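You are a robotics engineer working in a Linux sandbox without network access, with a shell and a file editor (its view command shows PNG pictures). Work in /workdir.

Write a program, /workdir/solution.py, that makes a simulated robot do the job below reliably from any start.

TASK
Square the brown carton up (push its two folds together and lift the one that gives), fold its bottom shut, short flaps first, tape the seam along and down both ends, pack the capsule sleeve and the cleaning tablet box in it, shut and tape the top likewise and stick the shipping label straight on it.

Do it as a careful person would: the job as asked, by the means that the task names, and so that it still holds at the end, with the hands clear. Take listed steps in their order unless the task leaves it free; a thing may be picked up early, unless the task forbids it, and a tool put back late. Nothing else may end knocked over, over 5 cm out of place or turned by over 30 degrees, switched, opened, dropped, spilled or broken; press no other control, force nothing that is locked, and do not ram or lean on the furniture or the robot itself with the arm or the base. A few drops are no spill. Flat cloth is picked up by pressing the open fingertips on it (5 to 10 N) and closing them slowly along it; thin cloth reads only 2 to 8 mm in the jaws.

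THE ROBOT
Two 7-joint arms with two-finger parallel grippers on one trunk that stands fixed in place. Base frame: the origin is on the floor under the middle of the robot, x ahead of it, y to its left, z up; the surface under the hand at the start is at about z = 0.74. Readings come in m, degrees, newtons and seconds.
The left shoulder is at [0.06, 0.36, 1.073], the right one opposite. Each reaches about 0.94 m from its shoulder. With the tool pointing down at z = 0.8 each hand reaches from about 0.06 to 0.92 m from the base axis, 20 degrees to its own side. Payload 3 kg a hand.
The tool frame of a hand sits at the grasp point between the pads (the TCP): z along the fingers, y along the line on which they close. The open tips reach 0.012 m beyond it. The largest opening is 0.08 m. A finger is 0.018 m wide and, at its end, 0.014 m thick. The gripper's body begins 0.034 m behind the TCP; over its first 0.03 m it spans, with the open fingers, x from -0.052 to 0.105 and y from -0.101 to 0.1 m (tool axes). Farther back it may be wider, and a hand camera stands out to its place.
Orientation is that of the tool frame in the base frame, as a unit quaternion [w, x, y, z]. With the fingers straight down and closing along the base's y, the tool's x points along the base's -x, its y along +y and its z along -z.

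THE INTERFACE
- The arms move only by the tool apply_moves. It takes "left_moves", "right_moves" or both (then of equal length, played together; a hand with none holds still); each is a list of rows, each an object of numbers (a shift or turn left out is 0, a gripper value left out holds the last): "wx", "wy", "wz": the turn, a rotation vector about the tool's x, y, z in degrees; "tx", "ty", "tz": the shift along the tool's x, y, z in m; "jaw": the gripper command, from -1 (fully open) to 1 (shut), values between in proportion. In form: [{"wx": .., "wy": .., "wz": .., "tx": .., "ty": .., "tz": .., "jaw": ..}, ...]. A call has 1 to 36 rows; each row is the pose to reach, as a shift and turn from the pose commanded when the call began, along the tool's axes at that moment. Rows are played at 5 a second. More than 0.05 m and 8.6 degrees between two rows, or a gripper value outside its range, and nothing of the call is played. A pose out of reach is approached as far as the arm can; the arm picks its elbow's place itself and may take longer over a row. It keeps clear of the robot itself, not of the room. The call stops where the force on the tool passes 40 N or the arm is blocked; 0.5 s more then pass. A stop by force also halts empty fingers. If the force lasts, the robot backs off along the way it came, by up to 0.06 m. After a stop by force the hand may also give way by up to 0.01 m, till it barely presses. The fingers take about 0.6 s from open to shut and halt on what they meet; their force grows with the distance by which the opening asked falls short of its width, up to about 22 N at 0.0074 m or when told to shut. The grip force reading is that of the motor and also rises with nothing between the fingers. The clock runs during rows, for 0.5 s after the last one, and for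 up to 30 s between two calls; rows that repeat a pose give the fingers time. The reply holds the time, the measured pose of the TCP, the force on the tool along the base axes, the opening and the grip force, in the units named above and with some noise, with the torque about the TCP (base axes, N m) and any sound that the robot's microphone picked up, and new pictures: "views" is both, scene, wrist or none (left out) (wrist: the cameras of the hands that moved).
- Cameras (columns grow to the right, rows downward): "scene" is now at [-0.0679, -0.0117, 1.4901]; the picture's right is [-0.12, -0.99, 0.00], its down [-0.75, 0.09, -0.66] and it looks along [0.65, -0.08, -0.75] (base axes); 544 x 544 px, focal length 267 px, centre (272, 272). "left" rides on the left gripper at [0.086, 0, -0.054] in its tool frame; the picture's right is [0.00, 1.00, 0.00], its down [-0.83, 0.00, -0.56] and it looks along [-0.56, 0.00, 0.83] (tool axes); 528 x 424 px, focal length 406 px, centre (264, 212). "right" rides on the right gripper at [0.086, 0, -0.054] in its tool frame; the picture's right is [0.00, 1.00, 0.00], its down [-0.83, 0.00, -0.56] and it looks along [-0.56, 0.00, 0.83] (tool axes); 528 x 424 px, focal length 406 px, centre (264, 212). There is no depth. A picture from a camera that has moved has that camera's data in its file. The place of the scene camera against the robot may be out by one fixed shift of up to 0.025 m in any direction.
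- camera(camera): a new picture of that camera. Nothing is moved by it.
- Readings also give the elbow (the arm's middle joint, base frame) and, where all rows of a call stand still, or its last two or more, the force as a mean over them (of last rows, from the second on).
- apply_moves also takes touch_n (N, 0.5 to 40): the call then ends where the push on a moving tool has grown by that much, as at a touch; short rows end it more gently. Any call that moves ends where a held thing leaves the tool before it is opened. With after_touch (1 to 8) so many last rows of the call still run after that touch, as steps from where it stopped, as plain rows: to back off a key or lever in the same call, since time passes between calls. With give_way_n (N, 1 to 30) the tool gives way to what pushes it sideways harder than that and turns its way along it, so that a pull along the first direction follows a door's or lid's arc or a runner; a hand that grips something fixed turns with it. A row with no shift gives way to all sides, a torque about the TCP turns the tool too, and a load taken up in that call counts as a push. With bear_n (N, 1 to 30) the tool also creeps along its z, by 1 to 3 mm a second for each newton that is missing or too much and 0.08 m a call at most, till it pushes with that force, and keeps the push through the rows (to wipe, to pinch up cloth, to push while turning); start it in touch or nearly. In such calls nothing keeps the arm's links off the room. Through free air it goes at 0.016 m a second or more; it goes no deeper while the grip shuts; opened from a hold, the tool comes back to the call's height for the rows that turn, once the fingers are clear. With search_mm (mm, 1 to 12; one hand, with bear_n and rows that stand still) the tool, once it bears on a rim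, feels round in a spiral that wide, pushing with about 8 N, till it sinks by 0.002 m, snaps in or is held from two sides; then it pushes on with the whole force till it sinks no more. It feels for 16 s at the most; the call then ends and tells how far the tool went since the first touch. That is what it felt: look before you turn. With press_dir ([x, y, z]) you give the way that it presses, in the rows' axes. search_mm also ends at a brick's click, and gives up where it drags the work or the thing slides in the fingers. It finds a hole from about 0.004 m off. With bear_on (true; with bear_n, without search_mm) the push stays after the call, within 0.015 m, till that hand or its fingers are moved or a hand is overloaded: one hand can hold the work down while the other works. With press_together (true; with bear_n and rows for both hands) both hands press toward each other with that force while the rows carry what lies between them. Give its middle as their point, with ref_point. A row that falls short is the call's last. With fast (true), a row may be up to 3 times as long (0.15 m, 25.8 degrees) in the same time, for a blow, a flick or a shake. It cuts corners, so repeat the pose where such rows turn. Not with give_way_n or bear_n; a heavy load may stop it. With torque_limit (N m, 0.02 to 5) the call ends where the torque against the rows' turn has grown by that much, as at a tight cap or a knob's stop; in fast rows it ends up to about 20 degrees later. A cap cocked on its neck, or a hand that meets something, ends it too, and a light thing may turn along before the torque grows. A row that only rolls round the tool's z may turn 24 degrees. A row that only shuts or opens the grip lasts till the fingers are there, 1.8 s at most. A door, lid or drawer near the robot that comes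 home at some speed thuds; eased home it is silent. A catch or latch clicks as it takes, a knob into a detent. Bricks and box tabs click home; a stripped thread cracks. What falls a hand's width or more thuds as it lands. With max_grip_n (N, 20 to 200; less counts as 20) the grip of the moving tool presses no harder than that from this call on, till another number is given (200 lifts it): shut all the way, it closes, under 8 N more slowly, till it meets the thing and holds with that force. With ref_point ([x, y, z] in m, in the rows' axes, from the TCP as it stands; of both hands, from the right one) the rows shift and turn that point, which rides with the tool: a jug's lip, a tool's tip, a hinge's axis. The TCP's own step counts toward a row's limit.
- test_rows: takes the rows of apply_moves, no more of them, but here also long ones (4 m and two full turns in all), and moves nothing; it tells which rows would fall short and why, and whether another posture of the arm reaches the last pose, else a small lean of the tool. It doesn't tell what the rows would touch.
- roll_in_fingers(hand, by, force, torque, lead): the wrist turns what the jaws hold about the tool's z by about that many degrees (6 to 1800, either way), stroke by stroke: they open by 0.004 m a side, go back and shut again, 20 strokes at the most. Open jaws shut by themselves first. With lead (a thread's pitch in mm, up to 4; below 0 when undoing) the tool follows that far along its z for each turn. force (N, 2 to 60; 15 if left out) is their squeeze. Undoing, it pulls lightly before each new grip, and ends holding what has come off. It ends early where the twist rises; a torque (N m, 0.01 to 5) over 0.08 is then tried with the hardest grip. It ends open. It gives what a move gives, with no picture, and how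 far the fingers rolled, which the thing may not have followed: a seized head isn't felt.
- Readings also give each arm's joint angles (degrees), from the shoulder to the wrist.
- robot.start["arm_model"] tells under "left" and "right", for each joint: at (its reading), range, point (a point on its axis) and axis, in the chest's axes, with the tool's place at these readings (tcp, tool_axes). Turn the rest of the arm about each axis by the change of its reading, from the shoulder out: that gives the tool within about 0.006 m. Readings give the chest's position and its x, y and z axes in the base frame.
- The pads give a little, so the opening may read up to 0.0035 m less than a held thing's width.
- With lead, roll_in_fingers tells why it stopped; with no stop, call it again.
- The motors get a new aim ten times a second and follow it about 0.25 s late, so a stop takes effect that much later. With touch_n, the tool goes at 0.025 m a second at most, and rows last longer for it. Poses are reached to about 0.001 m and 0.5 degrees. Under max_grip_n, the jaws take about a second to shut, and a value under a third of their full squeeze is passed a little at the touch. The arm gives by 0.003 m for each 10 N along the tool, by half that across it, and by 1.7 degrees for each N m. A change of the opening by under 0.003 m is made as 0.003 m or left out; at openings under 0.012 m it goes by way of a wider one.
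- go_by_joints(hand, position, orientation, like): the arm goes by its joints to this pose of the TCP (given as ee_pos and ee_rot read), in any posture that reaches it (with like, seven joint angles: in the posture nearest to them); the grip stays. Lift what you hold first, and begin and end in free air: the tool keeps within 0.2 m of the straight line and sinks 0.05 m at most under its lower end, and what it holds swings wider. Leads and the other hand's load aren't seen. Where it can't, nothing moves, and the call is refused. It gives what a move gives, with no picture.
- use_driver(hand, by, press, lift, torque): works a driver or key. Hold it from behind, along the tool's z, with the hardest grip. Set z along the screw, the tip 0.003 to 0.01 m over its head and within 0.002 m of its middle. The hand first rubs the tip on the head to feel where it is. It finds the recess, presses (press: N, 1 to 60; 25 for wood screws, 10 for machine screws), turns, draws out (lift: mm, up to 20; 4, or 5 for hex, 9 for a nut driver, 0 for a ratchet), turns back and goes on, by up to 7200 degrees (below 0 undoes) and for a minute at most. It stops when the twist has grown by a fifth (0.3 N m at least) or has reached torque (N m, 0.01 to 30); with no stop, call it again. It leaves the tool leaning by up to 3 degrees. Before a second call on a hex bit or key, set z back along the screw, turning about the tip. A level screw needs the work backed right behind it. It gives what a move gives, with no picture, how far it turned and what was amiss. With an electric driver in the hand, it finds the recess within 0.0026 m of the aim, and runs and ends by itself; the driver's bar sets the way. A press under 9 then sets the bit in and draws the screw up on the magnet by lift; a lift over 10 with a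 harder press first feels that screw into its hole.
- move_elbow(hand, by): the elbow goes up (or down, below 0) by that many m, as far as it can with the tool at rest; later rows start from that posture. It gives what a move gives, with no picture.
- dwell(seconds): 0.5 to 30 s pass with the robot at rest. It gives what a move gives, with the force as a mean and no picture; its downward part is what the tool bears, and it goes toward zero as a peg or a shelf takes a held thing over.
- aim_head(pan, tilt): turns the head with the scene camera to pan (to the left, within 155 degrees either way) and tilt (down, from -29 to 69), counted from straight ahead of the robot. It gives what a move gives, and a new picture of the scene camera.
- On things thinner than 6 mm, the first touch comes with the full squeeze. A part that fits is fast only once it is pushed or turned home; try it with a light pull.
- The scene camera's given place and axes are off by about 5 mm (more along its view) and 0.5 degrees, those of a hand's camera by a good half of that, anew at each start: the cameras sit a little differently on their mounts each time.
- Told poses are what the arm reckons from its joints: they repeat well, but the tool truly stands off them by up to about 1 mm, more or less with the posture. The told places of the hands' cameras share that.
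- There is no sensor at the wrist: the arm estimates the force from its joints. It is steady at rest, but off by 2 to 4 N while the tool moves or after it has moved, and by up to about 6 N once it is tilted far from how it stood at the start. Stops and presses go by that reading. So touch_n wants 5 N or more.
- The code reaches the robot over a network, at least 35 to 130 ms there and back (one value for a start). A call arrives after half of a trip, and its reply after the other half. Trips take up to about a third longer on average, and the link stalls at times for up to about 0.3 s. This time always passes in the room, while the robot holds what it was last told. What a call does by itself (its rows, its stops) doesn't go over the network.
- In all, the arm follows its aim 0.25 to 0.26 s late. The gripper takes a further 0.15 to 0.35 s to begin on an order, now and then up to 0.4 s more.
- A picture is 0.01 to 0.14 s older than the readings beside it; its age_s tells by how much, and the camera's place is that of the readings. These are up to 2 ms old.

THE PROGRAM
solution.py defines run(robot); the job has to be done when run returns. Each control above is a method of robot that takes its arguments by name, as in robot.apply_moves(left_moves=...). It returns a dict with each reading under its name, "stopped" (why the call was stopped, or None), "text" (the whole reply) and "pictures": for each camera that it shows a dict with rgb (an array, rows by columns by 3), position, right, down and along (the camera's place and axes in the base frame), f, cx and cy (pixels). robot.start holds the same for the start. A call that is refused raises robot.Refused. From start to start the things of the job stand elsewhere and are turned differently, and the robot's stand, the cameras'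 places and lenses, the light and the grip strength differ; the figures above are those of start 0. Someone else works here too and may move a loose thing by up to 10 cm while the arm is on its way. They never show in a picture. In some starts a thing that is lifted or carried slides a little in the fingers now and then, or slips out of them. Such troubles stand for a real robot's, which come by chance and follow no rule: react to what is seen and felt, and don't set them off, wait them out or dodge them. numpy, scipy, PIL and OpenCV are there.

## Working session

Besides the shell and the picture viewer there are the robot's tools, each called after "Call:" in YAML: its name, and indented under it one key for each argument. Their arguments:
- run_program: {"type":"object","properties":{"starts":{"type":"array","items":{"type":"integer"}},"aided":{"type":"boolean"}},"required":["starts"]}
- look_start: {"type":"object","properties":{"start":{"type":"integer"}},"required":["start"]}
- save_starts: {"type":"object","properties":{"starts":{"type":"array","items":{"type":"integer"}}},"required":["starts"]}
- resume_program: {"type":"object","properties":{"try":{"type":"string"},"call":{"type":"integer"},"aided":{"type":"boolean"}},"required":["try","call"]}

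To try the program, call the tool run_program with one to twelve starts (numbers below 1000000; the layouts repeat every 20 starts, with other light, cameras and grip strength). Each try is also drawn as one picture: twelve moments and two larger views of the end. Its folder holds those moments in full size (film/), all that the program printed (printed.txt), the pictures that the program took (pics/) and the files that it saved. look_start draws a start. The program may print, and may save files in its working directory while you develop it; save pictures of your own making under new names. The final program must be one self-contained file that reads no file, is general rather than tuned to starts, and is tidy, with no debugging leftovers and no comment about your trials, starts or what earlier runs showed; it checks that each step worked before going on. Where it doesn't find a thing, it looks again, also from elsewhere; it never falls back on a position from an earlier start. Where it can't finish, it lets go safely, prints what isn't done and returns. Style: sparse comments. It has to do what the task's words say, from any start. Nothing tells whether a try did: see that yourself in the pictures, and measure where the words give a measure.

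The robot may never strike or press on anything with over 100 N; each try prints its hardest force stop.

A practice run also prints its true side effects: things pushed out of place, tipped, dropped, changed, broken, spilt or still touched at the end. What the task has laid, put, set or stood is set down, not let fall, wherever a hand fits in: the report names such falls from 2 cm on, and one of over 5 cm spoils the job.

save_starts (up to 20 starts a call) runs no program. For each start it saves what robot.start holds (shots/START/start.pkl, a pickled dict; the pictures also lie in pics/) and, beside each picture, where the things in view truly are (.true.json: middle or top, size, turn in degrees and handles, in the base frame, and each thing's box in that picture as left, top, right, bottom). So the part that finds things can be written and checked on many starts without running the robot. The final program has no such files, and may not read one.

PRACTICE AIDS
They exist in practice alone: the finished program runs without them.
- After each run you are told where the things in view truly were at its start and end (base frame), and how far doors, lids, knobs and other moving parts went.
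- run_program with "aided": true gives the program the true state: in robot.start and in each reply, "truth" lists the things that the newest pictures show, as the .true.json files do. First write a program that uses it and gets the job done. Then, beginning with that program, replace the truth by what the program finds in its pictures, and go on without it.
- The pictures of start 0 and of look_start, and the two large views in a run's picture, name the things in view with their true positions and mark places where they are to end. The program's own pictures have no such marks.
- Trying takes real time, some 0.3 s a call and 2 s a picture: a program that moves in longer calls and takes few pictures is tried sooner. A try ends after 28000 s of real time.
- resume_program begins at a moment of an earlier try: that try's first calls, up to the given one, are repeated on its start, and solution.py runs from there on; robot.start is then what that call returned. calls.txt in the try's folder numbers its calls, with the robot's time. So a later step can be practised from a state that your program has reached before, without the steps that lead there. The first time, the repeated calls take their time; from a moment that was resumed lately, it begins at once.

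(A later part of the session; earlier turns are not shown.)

Call:
run_program:
  starts: [408,409,400,402,403,404]
  aided: true

```text
start 408: the program ran to its end; ended at 585 s after 260 calls; force stops 0; side effects: none; picture: runs/117_start408/film.png
truly, at the start (base frame, m): brown carton middle [0.406, 0.029, 0.742], turned -99.0 degrees; capsule sleeve middle [0.59, 0.075, 0.76], turned 122.0 degrees; brown carton inside top [0.362, 0.036, 0.813], turned -99.0 degrees; cleaning tablet box middle [0.684, -0.082, 0.757], turned 78.0 degrees; shipping label middle [0.585, 0.302, 0.815], turned -95.0 degrees; brown carton back top flap middle [0.47, -0.122, 0.751], turned to 0.0 degrees (shut 90.0, open 0.0); red tape gun middle [0.546, -0.328, 0.769], turned 4.0 degrees; brown carton front top flap middle [0.491, 0.016, 0.742], turned to 0.0 degrees (shut 90.0, open 0.0); brown carton back wall middle [0.385, -0.109, 0.751], turned to 178.0 degrees (shut 90.0, open 0.0); brown carton left top flap middle [0.492, 0.046, 0.748], turned to 0.0 degrees (shut 90.0, open 0.0); label feeder middle [0.611, 0.3, 0.777], turned -95.0 degrees; brown carton left wall middle [0.411, 0.059, 0.748], turned to 2.0 degrees (shut 90.0, open 0.0); long dark post middle [0.615, 0.505, 0.832], turned -90.0 degrees; leaflet middle [0.866, 0.085, 0.873], turned -97.0 degrees; brown carton back bottom flap middle [0.3, -0.096, 0.751], turned to 0.0 degrees (shut 90.0, open 0.0); long dark post middle [0.615, 0.555, 0.832], turned -90.0 degrees
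truly, at the end (base frame, m): brown carton middle [0.38, -0.036, 0.861], turned -91.0 degrees; capsule sleeve middle [0.481, 0.399, 0.76], turned -90.0 degrees; brown carton inside top [0.451, -0.036, 0.906], turned -91.0 degrees; cleaning tablet box middle [0.359, 0.359, 0.757], turned 60.0 degrees; shipping label middle [0.585, 0.302, 0.815], turned -95.0 degrees; folded orange t-shirt middle [0.523, -0.538, 0.791], turned -89.0 degrees; folded orange t-shirt middle [0.523, -0.541, 0.771], turned -88.0 degrees; folded orange t-shirt middle [0.521, -0.535, 0.75], turned -91.0 degrees; red tape gun middle [0.528, -0.371, 0.769], turned 22.0 degrees; long dark post middle [0.615, 0.505, 0.832], turned -90.0 degrees; label feeder middle [0.611, 0.3, 0.777], turned -95.0 degrees; brown carton left bottom flap middle [0.45, 0.026, 0.909], turned to 89.5 degrees (shut 90.0, open 0.0); brass thumb nut middle [0.535, 0.51, 0.75], turned -90.0 degrees; long dark post middle [0.615, 0.555, 0.832], turned -90.0 degrees; brown carton right wall middle [0.45, -0.142, 0.861], turned to 87.2 degrees (shut 90.0, open 0.0); brown carton right bottom flap middle [0.452, -0.106, 0.906], turned to 92.9 degrees (shut 90.0, open 0.0)
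truly, parts that move: brown carton back top flap turns from 90 (shut) to 0 (open) degrees: 0 at the start, 0 to 1.7 on the way, 1.1 at the end; brown carton front top flap turns from 90 (shut) to 0 (open) degrees: 0 at the start, 0 to 1.5 on the way, 0.8 at the end; brown carton back wall turns from 90 (shut) to 0 (open) degrees: 178 at the start, 48.5 to 178 on the way, 92.8 at the end; brown carton left top flap turns from 90 (shut) to 0 (open) degrees: 0 at the start, 0 to 0 on the way, -0 at the end; brown carton left wall turns from 90 (shut) to 0 (open) degrees: 2 at the start, 2 to 131.5 on the way, 87.2 at the end; brown carton back bottom flap turns from 90 (shut) to 0 (open) degrees: 0 at the start, 0 to 90.2 on the way, 53.1 at the end; brown carton left bottom flap turns from 90 (shut) to 0 (open) degrees: 0 at the start, 0 to 147.5 on the way, 89.5 at the end; brown carton front bottom flap turns from 90 (shut) to 0 (open) degrees: 0 at the start, 0 to 90.3 on the way, 53.2 at the end
  ! 135 stopped in row 6 (right hand): the held thing left the tool; the commanded pose is now the measured 
Trouble in the step 'tape the bottom': the arm was stopped: stopped in row 6 (right hand): the held thing left the tool; the commanded pose is now the measured one
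  TROUBLE c135 ['tape', 'take_gun', 'move', 'move_all', 'play', 'take']
  tap 0.566 -0.343 [-16.7] m0.21 err 119 79 -38.7 
Trouble in the step 'tape the bottom': the right hand met something
  TROUBLE c163 ['tape', 'take_gun', 'lower']
Trouble in the step 'tape the bottom': the right hand met something
  TROUBLE c189 ['tape', 'take_gun', 'lower']
Trouble in the step 'tape the bottom': the right hand met something
  TROUBLE c227 ['tape', 'take_gun', 'lower']
Trouble in the step 'tape the bottom': the right hand met something
  TROUBLE c253 ['tape', 'take_gun', 'lower']
GAVE UP 6

start 409: the program ran to its end; ended at 976 s after 371 calls; force stops 0; side effects: capsule sleeve was let fall 2 cm into its place; cleaning tablet box was let fall 3 cm into its place; picture: runs/117_start409/film.png
truly, at the start (base frame, m): capsule sleeve middle [0.553, -0.036, 0.76], turned -96.0 degrees; brown carton inside top [0.35, -0.05, 0.813], turned -90.0 degrees; cleaning tablet box middle [0.594, -0.161, 0.757], turned -174.0 degrees; shipping label middle [0.545, 0.21, 0.815], turned -90.0 degrees; label feeder middle [0.571, 0.21, 0.777], turned -90.0 degrees; long dark post middle [0.565, 0.405, 0.832], turned -90.0 degrees; long dark post middle [0.565, 0.455, 0.832], turned -90.0 degrees; red tape gun middle [0.459, -0.426, 0.769], turned 10.0 degrees; brown carton back top flap middle [0.481, -0.19, 0.751], turned to 0.0 degrees (shut 90.0, open 0.0); brown carton left top flap middle [0.477, -0.02, 0.748], turned to 0.0 degrees (shut 90.0, open 0.0); brown carton back wall middle [0.395, -0.19, 0.751], turned to 178.0 degrees (shut 90.0, open 0.0); brown carton front top flap middle [0.481, -0.05, 0.742], turned to 0.0 degrees (shut 90.0, open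 0.0); short pale post middle [0.565, 0.505, 0.818], turned -90.0 degrees; brown carton left wall middle [0.395, -0.02, 0.748], turned to 2.0 degrees (shut 90.0, open 0.0); post rack middle [0.565, 0.48, 0.758], turned -90.0 degrees; brown carton back bottom flap middle [0.309, -0.19, 0.751], turned to 0.0 degrees (shut 90.0, open 0.0)
truly, at the end (base frame, m): brown carton middle [0.514, -0.088, 0.792], turned -83.0 degrees; shipping label middle [0.468, -0.093, 0.845], turned 8.0 degrees; long dark post middle [0.565, 0.405, 0.832], turned -90.0 degrees; long dark post middle [0.565, 0.455, 0.832], turned -90.0 degrees; red tape gun middle [0.462, -0.422, 0.769], turned 11.0 degrees; folded orange t-shirt middle [0.472, -0.635, 0.791], turned -90.0 degrees; short pale post middle [0.565, 0.505, 0.818], turned -90.0 degrees; brass thumb nut middle [0.485, 0.465, 0.75], turned -90.0 degrees; folded orange t-shirt middle [0.472, -0.64, 0.771], turned -89.0 degrees; pale shelf middle [0.37, 0.52, 0.745], turned -90.0 degrees; folded orange t-shirt middle [0.471, -0.633, 0.75], turned -91.0 degrees; short pale post middle [0.565, 0.555, 0.818], turned -90.0 degrees; label feeder middle [0.571, 0.21, 0.777], turned -90.0 degrees; post rack middle [0.565, 0.48, 0.758], turned -90.0 degrees; brown carton right top flap middle [0.451, -0.163, 0.839], turned to 90.0 degrees (shut 90.0, open 0.0); brown carton right wall middle [0.455, -0.198, 0.792], turned to 89.8 degrees (shut 90.0, open 0.0)
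truly, parts that move: brown carton back top flap turns from 90 (shut) to 0 (open) degrees: 0 at the start, -111 to 90.3 on the way, 90.3 at the end; brown carton left top flap turns from 90 (shut) to 0 (open) degrees: 0 at the start, 0 to 134.9 on the way, 90 at the end; brown carton back wall turns from 90 (shut) to 0 (open) degrees: 178 at the start, 47.7 to 178 on the way, 90.2 at the end; brown carton front top flap turns from 90 (shut) to 0 (open) degrees: 0 at the start, -111.8 to 90.3 on the way, 90.3 at the end; brown carton left wall turns from 90 (shut) to 0 (open) degrees: 2 at the start, 2 to 132.3 on the way, 89.8 at the end; brown carton back bottom flap turns from 90 (shut) to 0 (open) degrees: 0 at the start, 0 to 90.3 on the way, 90 at the end; brown carton right wall turns from 90 (shut) to 0 (open) degrees: 2 at the start, 2 to 89.9 on the way, 89.8 at the end; brown carton front bottom flap turns from 90 (shut) to 0 (open) degrees: 0 at the start, 0 to 90.4 on the way, 90 at the end
END 16

start 400: the program ran to its end; ended at 930 s after 364 calls; force stops 1, the hardest at 40 N; side effects: cleaning tablet box was let fall 3 cm into its place; picture: runs/117_start400/film.png
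truly, at the start (base frame, m): capsule sleeve middle [0.685, -0.079, 0.76], turned 74.0 degrees; brown carton inside top [0.386, -0.099, 0.813], turned -95.0 degrees; cleaning tablet box middle [0.661, -0.279, 0.757], turned -146.0 degrees; shipping label middle [0.53, 0.156, 0.815], turned -104.0 degrees; label feeder middle [0.555, 0.15, 0.777], turned -104.0 degrees; red tape gun middle [0.566, -0.469, 0.769], turned -1.0 degrees; long dark post middle [0.615, 0.355, 0.832], turned -90.0 degrees; brown carton back top flap middle [0.504, -0.25, 0.751], turned to 0.0 degrees (shut 90.0, open 0.0); long dark post middle [0.615, 0.405, 0.832], turned -90.0 degrees; brown carton back wall middle [0.418, -0.242, 0.751], turned to 178.0 degrees (shut 90.0, open 0.0); short pale post middle [0.615, 0.455, 0.818], turned -90.0 degrees; leaflet middle [0.856, -0.213, 0.873], turned -89.0 degrees; brown carton left top flap middle [0.515, -0.08, 0.748], turned to 0.0 degrees (shut 90.0, open 0.0); post rack middle [0.615, 0.43, 0.758], turned -90.0 degrees; brown carton back bottom flap middle [0.332, -0.235, 0.751], turned to 0.0 degrees (shut 90.0, open 0.0); brown carton left wall middle [0.433, -0.073, 0.748], turned to 2.0 degrees (shut 90.0, open 0.0)
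truly, at the end (base frame, m): brown carton middle [0.507, -0.164, 0.792], turned -89.0 degrees; shipping label middle [0.461, -0.165, 0.845], turned 1.0 degrees; brown carton right top flap middle [0.436, -0.231, 0.839], turned to 90.0 degrees (shut 90.0, open 0.0); long dark post middle [0.615, 0.355, 0.832], turned -90.0 degrees; long dark post middle [0.615, 0.405, 0.832], turned -90.0 degrees; brown carton right wall middle [0.436, -0.267, 0.792], turned to 89.8 degrees (shut 90.0, open 0.0); pale shelf middle [0.42, 0.47, 0.745], turned -90.0 degrees; short pale post middle [0.615, 0.455, 0.818], turned -90.0 degrees; red tape gun middle [0.571, -0.471, 0.769], turned -1.0 degrees; brown carton back top flap middle [0.398, -0.166, 0.843], turned to 90.3 degrees (shut 90.0, open 0.0); short pale post middle [0.615, 0.505, 0.818], turned -90.0 degrees; folded orange t-shirt middle [0.521, -0.685, 0.791], turned -90.0 degrees; brown carton front top flap middle [0.471, -0.164, 0.843], turned to 90.3 degrees (shut 90.0, open 0.0); post rack middle [0.615, 0.43, 0.758], turned -90.0 degrees; folded orange t-shirt middle [0.522, -0.69, 0.771], turned -89.0 degrees; label feeder middle [0.555, 0.15, 0.777], turned -104.0 degrees
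truly, parts that move: brown carton back top flap turns from 90 (shut) to 0 (open) degrees: 0 at the start, -110.9 to 90.3 on the way, 90.3 at the end; brown carton back wall turns from 90 (shut) to 0 (open) degrees: 178 at the start, 47.1 to 178 on the way, 90.2 at the end; brown carton left top flap turns from 90 (shut) to 0 (open) degrees: 0 at the start, 0 to 136 on the way, 90 at the end; brown carton back bottom flap turns from 90 (shut) to 0 (open) degrees: 0 at the start, 0 to 90.5 on the way, 90 at the end; brown carton left wall turns from 90 (shut) to 0 (open) degrees: 2 at the start, 2 to 132.9 on the way, 89.8 at the end; brown carton front bottom flap turns from 90 (shut) to 0 (open) degrees: 0 at the start, 0 to 90.4 on the way, 90 at the end; brown carton front top flap turns from 90 (shut) to 0 (open) degrees: 0 at the start, -112.7 to 90.3 on the way, 90.3 at the end; brown carton left bottom flap turns from 90 (shut) to 0 (open) degrees: 0 at the start, 0 to 149.9 on the way, 89.7 at the end
  ! 30 stopped in row 7 (left hand): the force on the tool passed its limit at 40 N (the readings are from 
END 16

start 402: the program ran to its end; ended at 946 s after 367 calls; force stops 0; side effects: capsule sleeve was let fall 2 cm into its place; cleaning tablet box was let fall 3 cm into its place; picture: runs/117_start402/film.png
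truly, at the start (base frame, m): capsule sleeve middle [0.585, -0.047, 0.76], turned -64.0 degrees; brown carton inside top [0.355, -0.203, 0.813], turned -83.0 degrees; cleaning tablet box middle [0.607, -0.299, 0.757], turned 63.0 degrees; shipping label middle [0.427, 0.176, 0.815], turned -120.0 degrees; long dark post middle [0.565, 0.305, 0.832], turned -90.0 degrees; brown carton back wall middle [0.416, -0.336, 0.751], turned to 178.0 degrees (shut 90.0, open 0.0); brown carton back top flap middle [0.501, -0.326, 0.751], turned to 0.0 degrees (shut 90.0, open 0.0); brown carton back bottom flap middle [0.33, -0.347, 0.751], turned to 0.0 degrees (shut 90.0, open 0.0); long dark post middle [0.565, 0.355, 0.832], turned -90.0 degrees; red tape gun middle [0.455, -0.5, 0.769], turned -1.0 degrees; label feeder middle [0.449, 0.163, 0.777], turned -120.0 degrees; brown carton front top flap middle [0.485, -0.187, 0.742], turned to 0.0 degrees (shut 90.0, open 0.0); brown carton left wall middle [0.395, -0.168, 0.748], turned to 2.0 degrees (shut 90.0, open 0.0); brown carton left top flap middle [0.477, -0.158, 0.748], turned to 0.0 degrees (shut 90.0, open 0.0); brown carton front bottom flap middle [0.313, -0.208, 0.742], turned to 0.0 degrees (shut 90.0, open 0.0); brown carton left bottom flap middle [0.313, -0.178, 0.748], turned to 0.0 degrees (shut 90.0, open 0.0)
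truly, at the end (base frame, m): brown carton middle [0.534, -0.164, 0.792], turned -89.0 degrees; shipping label middle [0.492, -0.159, 0.845], turned 3.0 degrees; long dark post middle [0.565, 0.355, 0.832], turned -90.0 degrees; long dark post middle [0.565, 0.305, 0.832], turned -90.0 degrees; red tape gun middle [0.462, -0.497, 0.769], turned -1.0 degrees; short pale post middle [0.565, 0.405, 0.818], turned -90.0 degrees; pale shelf middle [0.37, 0.42, 0.745], turned -90.0 degrees; short pale post middle [0.565, 0.455, 0.818], turned -90.0 degrees; brass thumb nut middle [0.485, 0.365, 0.75], turned -90.0 degrees; brown carton right top flap middle [0.464, -0.231, 0.839], turned to 90.0 degrees (shut 90.0, open 0.0); brass thumb nut middle [0.485, 0.31, 0.75], turned -90.0 degrees; brown carton right wall middle [0.464, -0.267, 0.792], turned to 89.8 degrees (shut 90.0, open 0.0); label feeder middle [0.449, 0.163, 0.777], turned -120.0 degrees; post rack middle [0.565, 0.38, 0.758], turned -90.0 degrees; small carafe middle [0.395, 0.565, 0.774], turned -90.0 degrees; brown carton back top flap middle [0.426, -0.166, 0.843], turned to 90.1 degrees (shut 90.0, open 0.0)
truly, parts that move: brown carton back wall turns from 90 (shut) to 0 (open) degrees: 178 at the start, 47.6 to 178 on the way, 90.2 at the end; brown carton back top flap turns from 90 (shut) to 0 (open) degrees: 0 at the start, -110.8 to 90.1 on the way, 90.1 at the end; brown carton back bottom flap turns from 90 (shut) to 0 (open) degrees: 0 at the start, -0.2 to 90.4 on the way, 90 at the end; brown carton front top flap turns from 90 (shut) to 0 (open) degrees: 0 at the start, -111.2 to 90.3 on the way, 90.3 at the end; brown carton left wall turns from 90 (shut) to 0 (open) degrees: 2 at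 the start, 2 to 132.4 on the way, 89.8 at the end; brown carton left top flap turns from 90 (shut) to 0 (open) degrees: 0 at the start, 0 to 135.6 on the way, 90 at the end; brown carton front bottom flap turns from 90 (shut) to 0 (open) degrees: 0 at the start, -0.2 to 90.4 on the way, 90 at the end; brown carton left bottom flap turns from 90 (shut) to 0 (open) degrees: 0 at the start, 0 to 149.6 on the way, 89.7 at the end
END 16

start 403: the program ran to its end; ended at 1003 s after 402 calls; force stops 0; side effects: capsule sleeve was let fall 2 cm into its place; picture: runs/117_start403/film.png
truly, at the start (base frame, m): brown carton middle [0.47, 0.075, 0.742], turned -117.0 degrees; capsule sleeve middle [0.656, 0.066, 0.76], turned 103.0 degrees; brown carton inside top [0.43, 0.095, 0.813], turned -117.0 degrees; cleaning tablet box middle [0.574, -0.223, 0.757], turned -79.0 degrees; shipping label middle [0.632, 0.253, 0.815], turned -71.0 degrees; long dark post middle [0.615, 0.455, 0.832], turned -90.0 degrees; leaflet middle [0.825, -0.147, 0.873], turned -86.0 degrees; long dark post middle [0.615, 0.505, 0.832], turned -90.0 degrees; label feeder middle [0.657, 0.261, 0.777], turned -71.0 degrees; brass thumb nut middle [0.535, 0.46, 0.75], turned -90.0 degrees; red tape gun middle [0.521, -0.382, 0.769], turned -4.0 degrees; brown carton back top flap middle [0.484, -0.089, 0.751], turned to 0.0 degrees (shut 90.0, open 0.0); brown carton left bottom flap middle [0.41, 0.139, 0.748], turned to 0.0 degrees (shut 90.0, open 0.0); brass thumb nut middle [0.535, 0.515, 0.75], turned -90.0 degrees; short pale post middle [0.615, 0.555, 0.818], turned -90.0 degrees; brown carton left wall middle [0.483, 0.102, 0.748], turned to 2.0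 degrees (shut 90.0, open 0.0)
truly, at the end (base frame, m): brown carton middle [0.49, -0.079, 0.792], turned -96.0 degrees; shipping label middle [0.451, -0.071, 0.845], turned -6.0 degrees; folded orange t-shirt middle [0.522, -0.585, 0.791], turned -90.0 degrees; long dark post middle [0.615, 0.455, 0.832], turned -90.0 degrees; folded orange t-shirt middle [0.522, -0.59, 0.771], turned -89.0 degrees; red tape gun middle [0.524, -0.381, 0.769], turned -4.0 degrees; long dark post middle [0.615, 0.505, 0.832], turned -90.0 degrees; brass thumb nut middle [0.535, 0.46, 0.75], turned -90.0 degrees; folded orange t-shirt middle [0.521, -0.583, 0.75], turned -91.0 degrees; brass thumb nut middle [0.535, 0.515, 0.75], turned -90.0 degrees; pale shelf middle [0.42, 0.57, 0.745], turned -90.0 degrees; brown carton right top flap middle [0.412, -0.138, 0.839], turned to 90.0 degrees (shut 90.0, open 0.0); brown carton right wall middle [0.408, -0.173, 0.792], turned to 89.8 degrees (shut 90.0, open 0.0); short pale post middle [0.615, 0.555, 0.818], turned -90.0 degrees; label feeder middle [0.657, 0.261, 0.777], turned -71.0 degrees; post rack middle [0.615, 0.53, 0.758], turned -90.0 degrees
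truly, parts that move: brown carton back top flap turns from 90 (shut) to 0 (open) degrees: 0 at the start, -111.6 to 90.3 on the way, 90.3 at the end; brown carton left bottom flap turns from 90 (shut) to 0 (open) degrees: 0 at the start, 0 to 149.5 on the way, 89.7 at the end; brown carton left wall turns from 90 (shut) to 0 (open) degrees: 2 at the start, 2 to 132.5 on the way, 89.8 at the end; brown carton front bottom flap turns from 90 (shut) to 0 (open) degrees: 0 at the start, 0 to 90.4 on the way, 90 at the end; brown carton back bottom flap turns from 90 (shut) to 0 (open) degrees: 0 at the start, 0 to 90.4 on the way, 90 at the end; brown carton right top flap turns from 90 (shut) to 0 (open) degrees: -0 at the start, -0.3 to 90 on the way, 90 at the end; brown carton right wall turns from 90 (shut) to 0 (open) degrees: 2 at the start, 2 to 89.9 on the way, 89.8 at the end; brown carton back wall turns from 90 (shut) to 0 (open) degrees: 178 at the start, 47.5 to 178 on the way, 90.2 at the end
  MOVED cap calls 350 351 t877 [ 0.454 -0.049  0.767] [ 0.448 -0.07   0.767] tcp 0.14>0.14
  MOVED tab calls 350 351 t877 [ 0.403 -0.032  0.765] [ 0.397 -0.051  0.765] tcp 0.12>0.12
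END 16

start 404: the program ran to its end; ended at 269 s after 166 calls; force stops 1, the hardest at 40 N; side effects: none; picture: runs/117_start404/film.png
truly, at the start (base frame, m): capsule sleeve middle [0.433, 0.242, 0.76], turned 18.0 degrees; brown carton inside top [0.365, -0.022, 0.813], turned -75.0 degrees; cleaning tablet box middle [0.658, -0.224, 0.757], turned -37.0 degrees; shipping label middle [0.601, 0.17, 0.815], turned -115.0 degrees; label feeder middle [0.625, 0.159, 0.777], turned -115.0 degrees; long dark post middle [0.615, 0.455, 0.832], turned -90.0 degrees; long dark post middle [0.615, 0.505, 0.832], turned -90.0 degrees; brown carton back top flap middle [0.528, -0.123, 0.751], turned to 0.0 degrees (shut 90.0, open 0.0); brown carton back wall middle [0.445, -0.145, 0.751], turned to 178.0 degrees (shut 90.0, open 0.0); brass thumb nut middle [0.535, 0.46, 0.75], turned -90.0 degrees; short pale post middle [0.615, 0.555, 0.818], turned -90.0 degrees; brown carton back bottom flap middle [0.361, -0.168, 0.751], turned to 0.0 degrees (shut 90.0, open 0.0); red tape gun middle [0.566, -0.374, 0.769], turned -3.0 degrees; post rack middle [0.615, 0.53, 0.758], turned -90.0 degrees; brown carton left top flap middle [0.48, 0.04, 0.748], turned to 0.0 degrees (shut 90.0, open 0.0); brass thumb nut middle [0.535, 0.515, 0.75], turned -90.0 degrees
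truly, at the end (base frame, m): brown carton middle [0.427, -0.068, 0.742], turned -78.0 degrees; capsule sleeve middle [0.477, 0.381, 0.76], turned 90.0 degrees; brown carton inside top [0.384, -0.077, 0.814], turned -78.0 degrees; cleaning tablet box middle [0.38, 0.341, 0.757], turned -90.0 degrees; shipping label middle [0.601, 0.17, 0.815], turned -115.0 degrees; folded orange t-shirt middle [0.521, -0.585, 0.791], turned -90.0 degrees; long dark post middle [0.615, 0.455, 0.832], turned -90.0 degrees; folded orange t-shirt middle [0.522, -0.59, 0.771], turned -89.0 degrees; brown carton back bottom flap middle [0.369, -0.207, 0.811], turned to 0.1 degrees (shut 90.0, open 0.0); brown carton right bottom flap middle [0.381, -0.244, 0.775], turned to -0.1 degrees (shut 90.0, open 0.0); long dark post middle [0.615, 0.505, 0.832], turned -90.0 degrees; folded orange t-shirt middle [0.52, -0.583, 0.75], turned -91.0 degrees; red tape gun middle [0.566, -0.374, 0.769], turned -3.0 degrees; brown carton back wall middle [0.454, -0.189, 0.811], turned to 152.2 degrees (shut 90.0, open 0.0); brown carton right wall middle [0.462, -0.227, 0.775], turned to 27.8 degrees (shut 90.0, open 0.0); brass thumb nut middle [0.535, 0.515, 0.75], turned -90.0 degrees
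truly, parts that move: brown carton back top flap turns from 90 (shut) to 0 (open) degrees: 0 at the start, 0 to 0.1 on the way, 0.1 at the end; brown carton back wall turns from 90 (shut) to 0 (open) degrees: 178 at the start, 96.8 to 178 on the way, 152.2 at the end; brown carton back bottom flap turns from 90 (shut) to 0 (open) degrees: 0 at the start, 0 to 0.1 on the way, 0.1 at the end; brown carton left top flap turns from 90 (shut) to 0 (open) degrees: 0 at the start, 0 to 0 on the way, 0 at the end; brown carton left wall turns from 90 (shut) to 0 (open) degrees: 2 at the start, 2 to 83.2 on the way, 27.8 at the end; brown carton left bottom flap turns from 90 (shut) to 0 (open) degrees: 0 at the start, 0 to 0 on the way, 0 at the end; brown carton front top flap turns from 90 (shut) to 0 (open) degrees: 0 at the start, 0 to 0 on the way, -0 at the end; brown carton right top flap turns from 90 (shut) to 0 (open) degrees: -0 at the start, -0.1 to -0 on the way, -0.1 at the end
  ! 73 stopped in row 23 (right hand): the force on the tool passed its limit at 40 N (the readings are fro
Trouble in the step 'square the carton up': the arm was stopped: stopped in row 23 (right hand): the force on the tool passed its limit at 40 N (the readings are from after the stop); the commanded pose is now the measured one
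  TROUBLE c73 ['square', 'both', 'play', 'take']
  car 0.442 -0.140 [11.5] m0.55 err -12 49 -0.6 bb0 bt0 bw152 lb0 lt0 lw28
  car 0.442 -0.140 [11.7] m0.53 err -12 49 -0.4 bb0 bt0 bw152 lb0 lt0 lw28
  car 0.448 -0.140 [14.2] m0.37 err -6 49 2.1 bb0 bt0 bw152 lb0 lt0 lw28
  car 0.440 -0.141 [11.2] m0.28 err -14 48 -0.8 bb0 bt0 bw152 lb0 lt0 lw28
Trouble in the step 'square the carton up': the carton doesn't look as it should
  TROUBLE c94 ['square', 'slide_carton', 'locate']
  car 0.442 -0.140 [11.7] m0.55 err -12 49 -0.4 bb0 bt0 bw152 lb0 lt0 lw28
  car 0.442 -0.140 [11.7] m0.53 err -12 49 -0.4 bb0 bt0 bw152 lb0 lt0 lw28
  car 0.450 -0.142 [14.2] m0.30 err -4 47 2.2 bb0 bt0 bw152 lb0 lt0 lw28
  car 0.441 -0.141 [11.9] m0.31 err -13 48 -0.2 bb0 bt0 bw152 lb0 lt0 lw28
Trouble in the step 'square the carton up': the carton doesn't look as it should
  TROUBLE c114 ['square', 'slide_carton', 'locate']
  car 0.442 -0.140 [11.5] m0.55 err -12 49 -0.6 bb0 bt0 bw152 lb0 lt0 lw28
  car 0.443 -0.140 [11.9] m0.52 err -11 49 -0.2 bb0 bt0 bw152 lb0 lt0 lw28
  car 0.448 -0.138 [14.1] m0.41 err -6 51 2.0 bb0 bt0 bw152 lb0 lt0 lw28
  car 0.439 -0.143 [10.5] m0.24 err -15 46 -1.6 bb0 bt0 bw152 lb0 lt0 lw28
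Trouble in the step 'square the carton up': the carton doesn't look as it should
  TROUBLE c130 ['square', 'slide_carton', 'locate']
  car 0.442 -0.140 [11.5] m0.55 err -12 49 -0.6 bb0 bt0 bw152 lb0 lt0 lw28
  car 0.442 -0.141 [11.7] m0.52 err -12 48 -0.4 bb0 bt0 bw152 lb0 lt0 lw28
  car 0.448 -0.140 [14.3] m0.35 err -6 49 2.2 bb0 bt0 bw152 lb0 lt0 lw28
  car 0.440 -0.141 [11.1] m0.30 err -14 48 -1.0 bb0 bt0 bw152 lb0 lt0 lw28
Trouble in the step 'square the carton up': the carton wasn't found
  TROUBLE c164 ['square', 'slide_carton', 'locate', 'search']
GAVE UP 2
```

```bash
cd /workdir; sed -n '/^6 tape/,$p' runs/117_start408/log.txt | cut -c1-200 | head -90; echo; sed -n '1,60p' runs/117_start404/log.txt | cut -c1-220; echo; grep -n -B6 -A6 "! 30" runs/117_start400/log.txt | cut -c1-200
```

```text
6 tape the bottom t333 c118
  tap 0.454 -0.351 [4.3] m0.74 err -0 1 0.3 
  J 124 l 10 -42 -9 158 -7 64 6 > 52 -26 -23 155 1 23 -23 low 1.04 lamp 0.17
  confirm car [0 5 0] 0.7087
  hold [ 56 16 -5 133 13  3 -12] [-1 -1 9] 0.0000
  confirm tap [2 0 0] 0.8079
  ! 135 stopped in row 6 (right hand): the held thing left the tool; the commanded pose is now the measured 
  TROUBLE c135 ['tape', 'take_gun', 'move', 'move_all', 'play', 'take']
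[(array([ 0.455, -0.103,  0.932]), [56.1, 15.2, -4.9, 133.2, 13.1, 3.2, -11.7]), (array([ 0.534, -0.347,  0.937]), [-9.0, -4.3, 11.2, 153.0, 5.7, 13.8, -7.2])]
  J 140 l 60 3 -10 133 3 16 -4 > -3 -42 2 158 2 64 -2 low 1.01 lamp 0.13
  J 144 l -3 -42 2 158 2 64 -2 > 33 -19 -2 140 13 69 22 low 1.04 lamp 0.11
  car 0.455 -0.042 [-3.4 85.  50. ] m0.92 err 1 -0 -0.6 bb53 bw93 lb90 lw87
  tap 0.566 -0.343 [-16.7] m0.21 err 119 79 -38.7 
  tap 0.448 -0.422 [22.6] m0.69 err 1 -0 0.6 
  J 154 l 16 -43 -15 158 -11 65 10 > 60 -28 -32 155 -11 22 -11 low 1.04 lamp 0.17
  confirm car [0 6 1] 0.6556
  hold [ 64 15 -12 134 18  3 -12] [-4 -1 10] 0.0000
  confirm tap [-0.75  0.  -0.375] 0.8340
  ! 163 stopped in row 8 (right hand): the force on the tool changed by as much as was asked; the commanded 
  TROUBLE c163 ['tape', 'take_gun', 'lower']
[(array([ 0.455, -0.097,  0.932]), [64.0, 15.1, -12.2, 133.9, 17.7, 3.0, -12.8]), (array([ 0.499, -0.4  ,  0.789]), [-5.4, 21.0, 8.9, 142.8, 90.2, 2.7, -109.8])]
  J 168 l 72 2 -22 134 1 16 0 > -2 -42 2 158 2 64 -2 low 1.01 lamp 0.13
  J 172 l -2 -42 2 158 2 64 -2 > 34 -20 -2 140 13 69 22 low 1.04 lamp 0.11
  car 0.455 -0.037 [-1.6 85.  50. ] m0.92 err 1 0 -0.2 bb53 bt1 bw93 lb90 lw87
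  tap 0.448 -0.421 [22.3] m0.76 err 1 1 0.3 
  J 180 l 16 -43 -15 158 -11 65 9 > 64 -29 -37 155 -20 23 -3 low 1.04 lamp 0.17
  confirm car [0 4 0] 0.6700
  hold [ 69 16 -17 134 21  3 -13] [ 0 0 10] 0.0000
  confirm tap [0.75 0.  0. ] 0.8006
  ! 189 stopped in row 9 (right hand): the force on the tool changed by as much as was asked; the commanded 
  TROUBLE c189 ['tape', 'take_gun', 'lower']
[(array([ 0.455, -0.092,  0.931]), [69.2, 15.2, -17.3, 134.4, 20.8, 2.9, -13.3]), (array([ 0.5  , -0.401,  0.784]), [-13.5, 22.8, 17.0, 141.6, 91.9, -0.6, -113.4])]
  J 194 l 80 2 -31 134 -1 16 4 > -2 -42 2 158 2 64 -1 low 1.01 lamp 0.13
  J 198 l -2 -42 2 158 2 64 -2 > 33 -19 -2 140 13 69 22 low 1.04 lamp 0.11
  car 0.454 -0.032 [-0.5 85.  50. ] m0.92 err 0 1 -0.2 bb53 bt1 bw93 lb90 lw87
  J 203 r -26 -38 8 156 6 63 -23 > -5 -6 -7 141 52 88 47 low 1.00 lamp 0.95
  confirm car [ 0 -9 2] 0.8033
  car 0.456 -0.050 [-5.4 85.  50. ] m0.92 err 2 -0 -0.6 bb53 bw93 lb90 lw87
  tap 0.448 -0.422 [22.4] m0.74 err 1 0 0.4 
  J 218 l 16 -43 -15 158 -11 65 10 > 54 -26 -25 155 -2 23 -20 low 1.04 lamp 0.17
  confirm car [0 6 1] 0.6677
  hold [ 59 16 -7 133 14  3 -11] [-1 0 10] 0.1000
  confirm tap [0. 0. 0.] 0.7914
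  ! 227 stopped in row 8 (right hand): the force on the tool changed by as much as was asked; the commanded 
  TROUBLE c227 ['tape', 'take_gun', 'lower']
[(array([ 0.454, -0.105,  0.932]), [58.6, 15.4, -7.0, 133.0, 13.6, 3.3, -11.2]), (array([ 0.499, -0.4  ,  0.786]), [11.6, 21.3, -7.9, 142.5, 93.5, 8.0, -110.0])]
  J 232 l 63 3 -13 133 2 16 -2 > -2 -42 2 158 2 64 -2 low 1.01 lamp 0.13
  J 236 l -2 -42 2 158 2 64 -2 > 34 -20 -2 140 13 69 22 low 1.04 lamp 0.11
  car 0.453 -0.046 [-2.8 85.  50. ] m0.92 err 1 -1 -0.5 bb53 bw93 lb90 lw87
  tap 0.447 -0.422 [22.2] m0.76 err 0 0 0.2 
  J 244 l 16 -43 -15 158 -11 65 10 > 66 -30 -39 155 -21 24 -4 low 1.04 lamp 0.17
  confirm car [0 7 1] 0.6527
  hold [ 71 16 -18 133 24  3 -16] [-1 -2 11] 0.1000
  confirm tap [0.75 0.  0. ] 0.8223
  ! 253 stopped in row 10 (right hand): the force on the tool changed by as much as was asked; the commanded
  TROUBLE c253 ['tape', 'take_gun', 'lower']
[(array([ 0.453, -0.101,  0.931]), [71.2, 16.1, -18.2, 133.0, 23.7, 3.5, -16.2]), (array([ 0.5 , -0.4 ,  0.78]), [5.1, 22.6, -1.3, 141.3, 96.0, 5.5, -113.7])]
  J 258 l 83 3 -33 133 1 16 2 > -2 -42 2 158 2 64 -2 low 1.01 lamp 0.13
GAVE UP 6

0 look the table over t0 c0
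1 make room t10 c8
  tab 0.659 -0.223 [-38.2] m0.97 err 1 1 -1.2 
  take left [  0.66  -0.22 -38.22] 28 0 0.0078 [  0.38   0.34 -90.  ]
  J 14 l -2 -42 2 158 1 64 -1 > 29 4 8 130 0 18 -182 low 1.02 lamp 0.10
  confirm tab [-2 -2 1] 0.9424
  grip 0.0440 18.3000
  J 26 l 21 -43 -38 159 4 61 80 > 11 -23 0 147 10 69 2 low 1.01 lamp 0.11
  cap 0.432 0.241 [17.1] m0.84 err -1 -1 -0.9 
  take left [ 0.43  0.24 17.12] -14 -14 0.0116 [ 0.48  0.38 90.  ]
  J 30 l 11 -23 0 147 10 70 2 > 11 -16 -3 142 20 63 -167 low 1.01 lamp 0.08
  confirm cap [0.75 0.  0.75] 0.9261
  grip 0.0397 22.4000
  edge 0.282 bench [ 0.42 -0.11 -2.  ] flat [ 0.43  -0.079 10.   ]
2 square the carton up t91 c39
  J 41 l 5 -18 -16 144 11 56 -107 > 37 -20 -5 145 13 64 23 low 1.01 lamp 0.08
  car 0.426 -0.080 [15.5] m0.97 err -1 -3 0.3 bb0 bt0 bw178 lb0 lt0 lw2
  J 45 l 43 -2 4 126 18 62 35 > -2 -42 2 158 2 64 -1 low 1.01 lamp 0.10
  confirm car [0. 0. 0.] 0.9995
  J 54 l -2 -42 2 158 2 64 -1 > 38 -19 -6 144 13 64 22 low 1.01 lamp 0.13
  car 0.430 -0.079 [12.2] m0.97 err -0 -3 0.2 bb0 bt0 bw178 lb0 lt0 lw2
  J 58 l 44 -1 4 126 17 62 34 > 31 -24 4 152 9 48 -49 low 1.01 lamp 0.14
  confirm car [-7 -6 -1] 0.6236
  ! 63 stopped in row 12 (left hand): the force on the tool changed by as much as was asked; the commanded 
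  push 0.0008 0.0180 [-6 20 0]
  ! 73 stopped in row 23 (right hand): the force on the tool passed its limit at 40 N (the readings are fro
  TROUBLE c73 ['square', 'both', 'play', 'take']
[(array([0.402, 0.046, 0.76 ]), [-10.3, 42.9, 44.0, 150.6, 8.7, -22.2, -65.7]), (array([ 0.448, -0.16 ,  0.897]), [27.0, -0.9, -0.3, 150.1, 9.9, 29.9, 5.9])]
  J 78 l -95 29 131 156 -5 21 -38 > -3 -42 2 158 2 64 -2 low 0.83 lamp 0.17
  J 82 l -3 -42 2 158 2 64 -2 > 38 -19 -6 144 13 64 22 low 1.01 lamp 0.13
  car 0.442 -0.140 [11.5] m0.55 err -12 49 -0.6 bb0 bt0 bw152 lb0 lt0 lw28
  car 0.442 -0.140 [11.7] m0.53 err -12 49 -0.4 bb0 bt0 bw152 lb0 lt0 lw28
  car 0.448 -0.140 [14.2] m0.37 err -6 49 2.1 bb0 bt0 bw152 lb0 lt0 lw28
  car 0.440 -0.141 [11.2] m0.28 err -14 48 -0.8 bb0 bt0 bw152 lb0 lt0 lw28
  TROUBLE c94 ['square', 'slide_carton', 'locate']
[(array([ 0.367, -0.095,  1.058]), [45.3, 3.2, 6.1, 116.6, 17.0, 65.1, 39.9]), (array([ 0.379, -0.461,  1.058]), [2.2, -40.4, -18.7, 155.9, -13.1, 63.5, -6.5])]
  J 97 l 45 3 6 117 17 65 40 > -2 -42 2 158 2 64 -2 low 1.04 lamp 0.08
  J 100 l -2 -42 2 158 2 64 -2 > 38 -19 -6 144 13 64 22 low 1.01 lamp 0.13
  car 0.442 -0.140 [11.7] m0.55 err -12 49 -0.4 bb0 bt0 bw152 lb0 lt0 lw28
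  car 0.442 -0.140 [11.7] m0.53 err -12 49 -0.4 bb0 bt0 bw152 lb0 lt0 lw28
  car 0.450 -0.142 [14.2] m0.30 err -4 47 2.2 bb0 bt0 bw152 lb0 lt0 lw28
  car 0.441 -0.141 [11.9] m0.31 err -13 48 -0.2 bb0 bt0 bw152 lb0 lt0 lw28
  TROUBLE c114 ['square', 'slide_carton', 'locate']
[(array([ 0.378, -0.004,  1.058]), [39.4, -6.9, 4.2, 127.9, 17.1, 65.9, 31.9]), (array([ 0.379, -0.461,  1.058]), [2.2, -40.4, -18.7, 155.9, -13.0, 63.5, -6.5])]
  car 0.442 -0.140 [11.5] m0.55 err -12 49 -0.6 bb0 bt0 bw152 lb0 lt0 lw28
  car 0.443 -0.140 [11.9] m0.52 err -11 49 -0.2 bb0 bt0 bw152 lb0 lt0 lw28
  car 0.448 -0.138 [14.1] m0.41 err -6 51 2.0 bb0 bt0 bw152 lb0 lt0 lw28
  car 0.439 -0.143 [10.5] m0.24 err -15 46 -1.6 bb0 bt0 bw152 lb0 lt0 lw28
  TROUBLE c130 ['square', 'slide_carton', 'locate']
[(array([ 0.376, -0.005,  1.058]), [42.8, -6.9, 1.3, 128.0, 16.2, 65.7, 32.7]), (array([ 0.379, -0.461,  1.059]), [2.1, -40.4, -18.7, 155.9, -13.0, 63.5, -6.6])]
  J 133 l 43 -7 1 128 16 66 33 > -2 -42 2 158 2 64 -2 low 1.04 lamp 0.10
  J 136 l -2 -42 2 158 2 64 -2 > 38 -19 -6 144 13 64 22 low 1.01 lamp 0.13
  car 0.442 -0.140 [11.5] m0.55 err -12 49 -0.6 bb0 bt0 bw152 lb0 lt0 lw28
  car 0.442 -0.141 [11.7] m0.52 err -12 48 -0.4 bb0 bt0 bw152 lb0 lt0 lw28
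  car 0.448 -0.140 [14.3] m0.35 err -6 49 2.2 bb0 bt0 bw152 lb0 lt0 lw28
  car 0.440 -0.141 [11.1] m0.30 err -14 48 -1.0 bb0 bt0 bw152 lb0 lt0 lw28
  TROUBLE c164 ['square', 'slide_carton', 'locate', 'search']
[(array([ 0.381, -0.093,  1.058]), [40.6, 4.4, 9.7, 114.9, 16.1, 65.9, 39.4]), (array([ 0.38, -0.46,  1.06]), [2.6, -40.0, -18.6, 155.4, -13.4, 64.1, -5.7])]
GAVE UP 2

5-  confirm tab [ 0.  -0.75 0. ] 0.9356
6-  grip 0.0442 19.4000
7-  cap 0.686 -0.080 [74.1] m0.88 err 1 -1 0.1 
8-  take left [ 0.69 -0.08 74.09] 0 -14 0.0093 [ 0.36  0.22 60.  ]
9-  confirm cap [0 6 0] 0.8751
10-  grip 0.0425 21.6000
11:  ! 30 stopped in row 7 (left hand): the force on the tool passed its limit at 40 N (the readings are from 
12-  SLID 31 cap [ 1. -2. 14.] [ 1. -6. 19.] 60.0 0
13-  edge 0.280 bench [ 0.435 -0.17  -2.   ] flat [ 0.435 -0.172  3.   ]
14-2 square the carton up t74 c32
15-  J 34 l 5 -39 20 159 14 59 -107 > 39 -19 -6 144 13 64 23 low 1.02 lamp 0.14
16-  car 0.424 -0.174 [-4.8] m0.97 err -0 -1 0.3 bb0 bt0 bw178 lb0 lt0 lw2
17-  J 38 l 47 10 7 112 16 63 42 > -2 -42 2 158 2 64 -1 low 1.01 lamp 0.07
```

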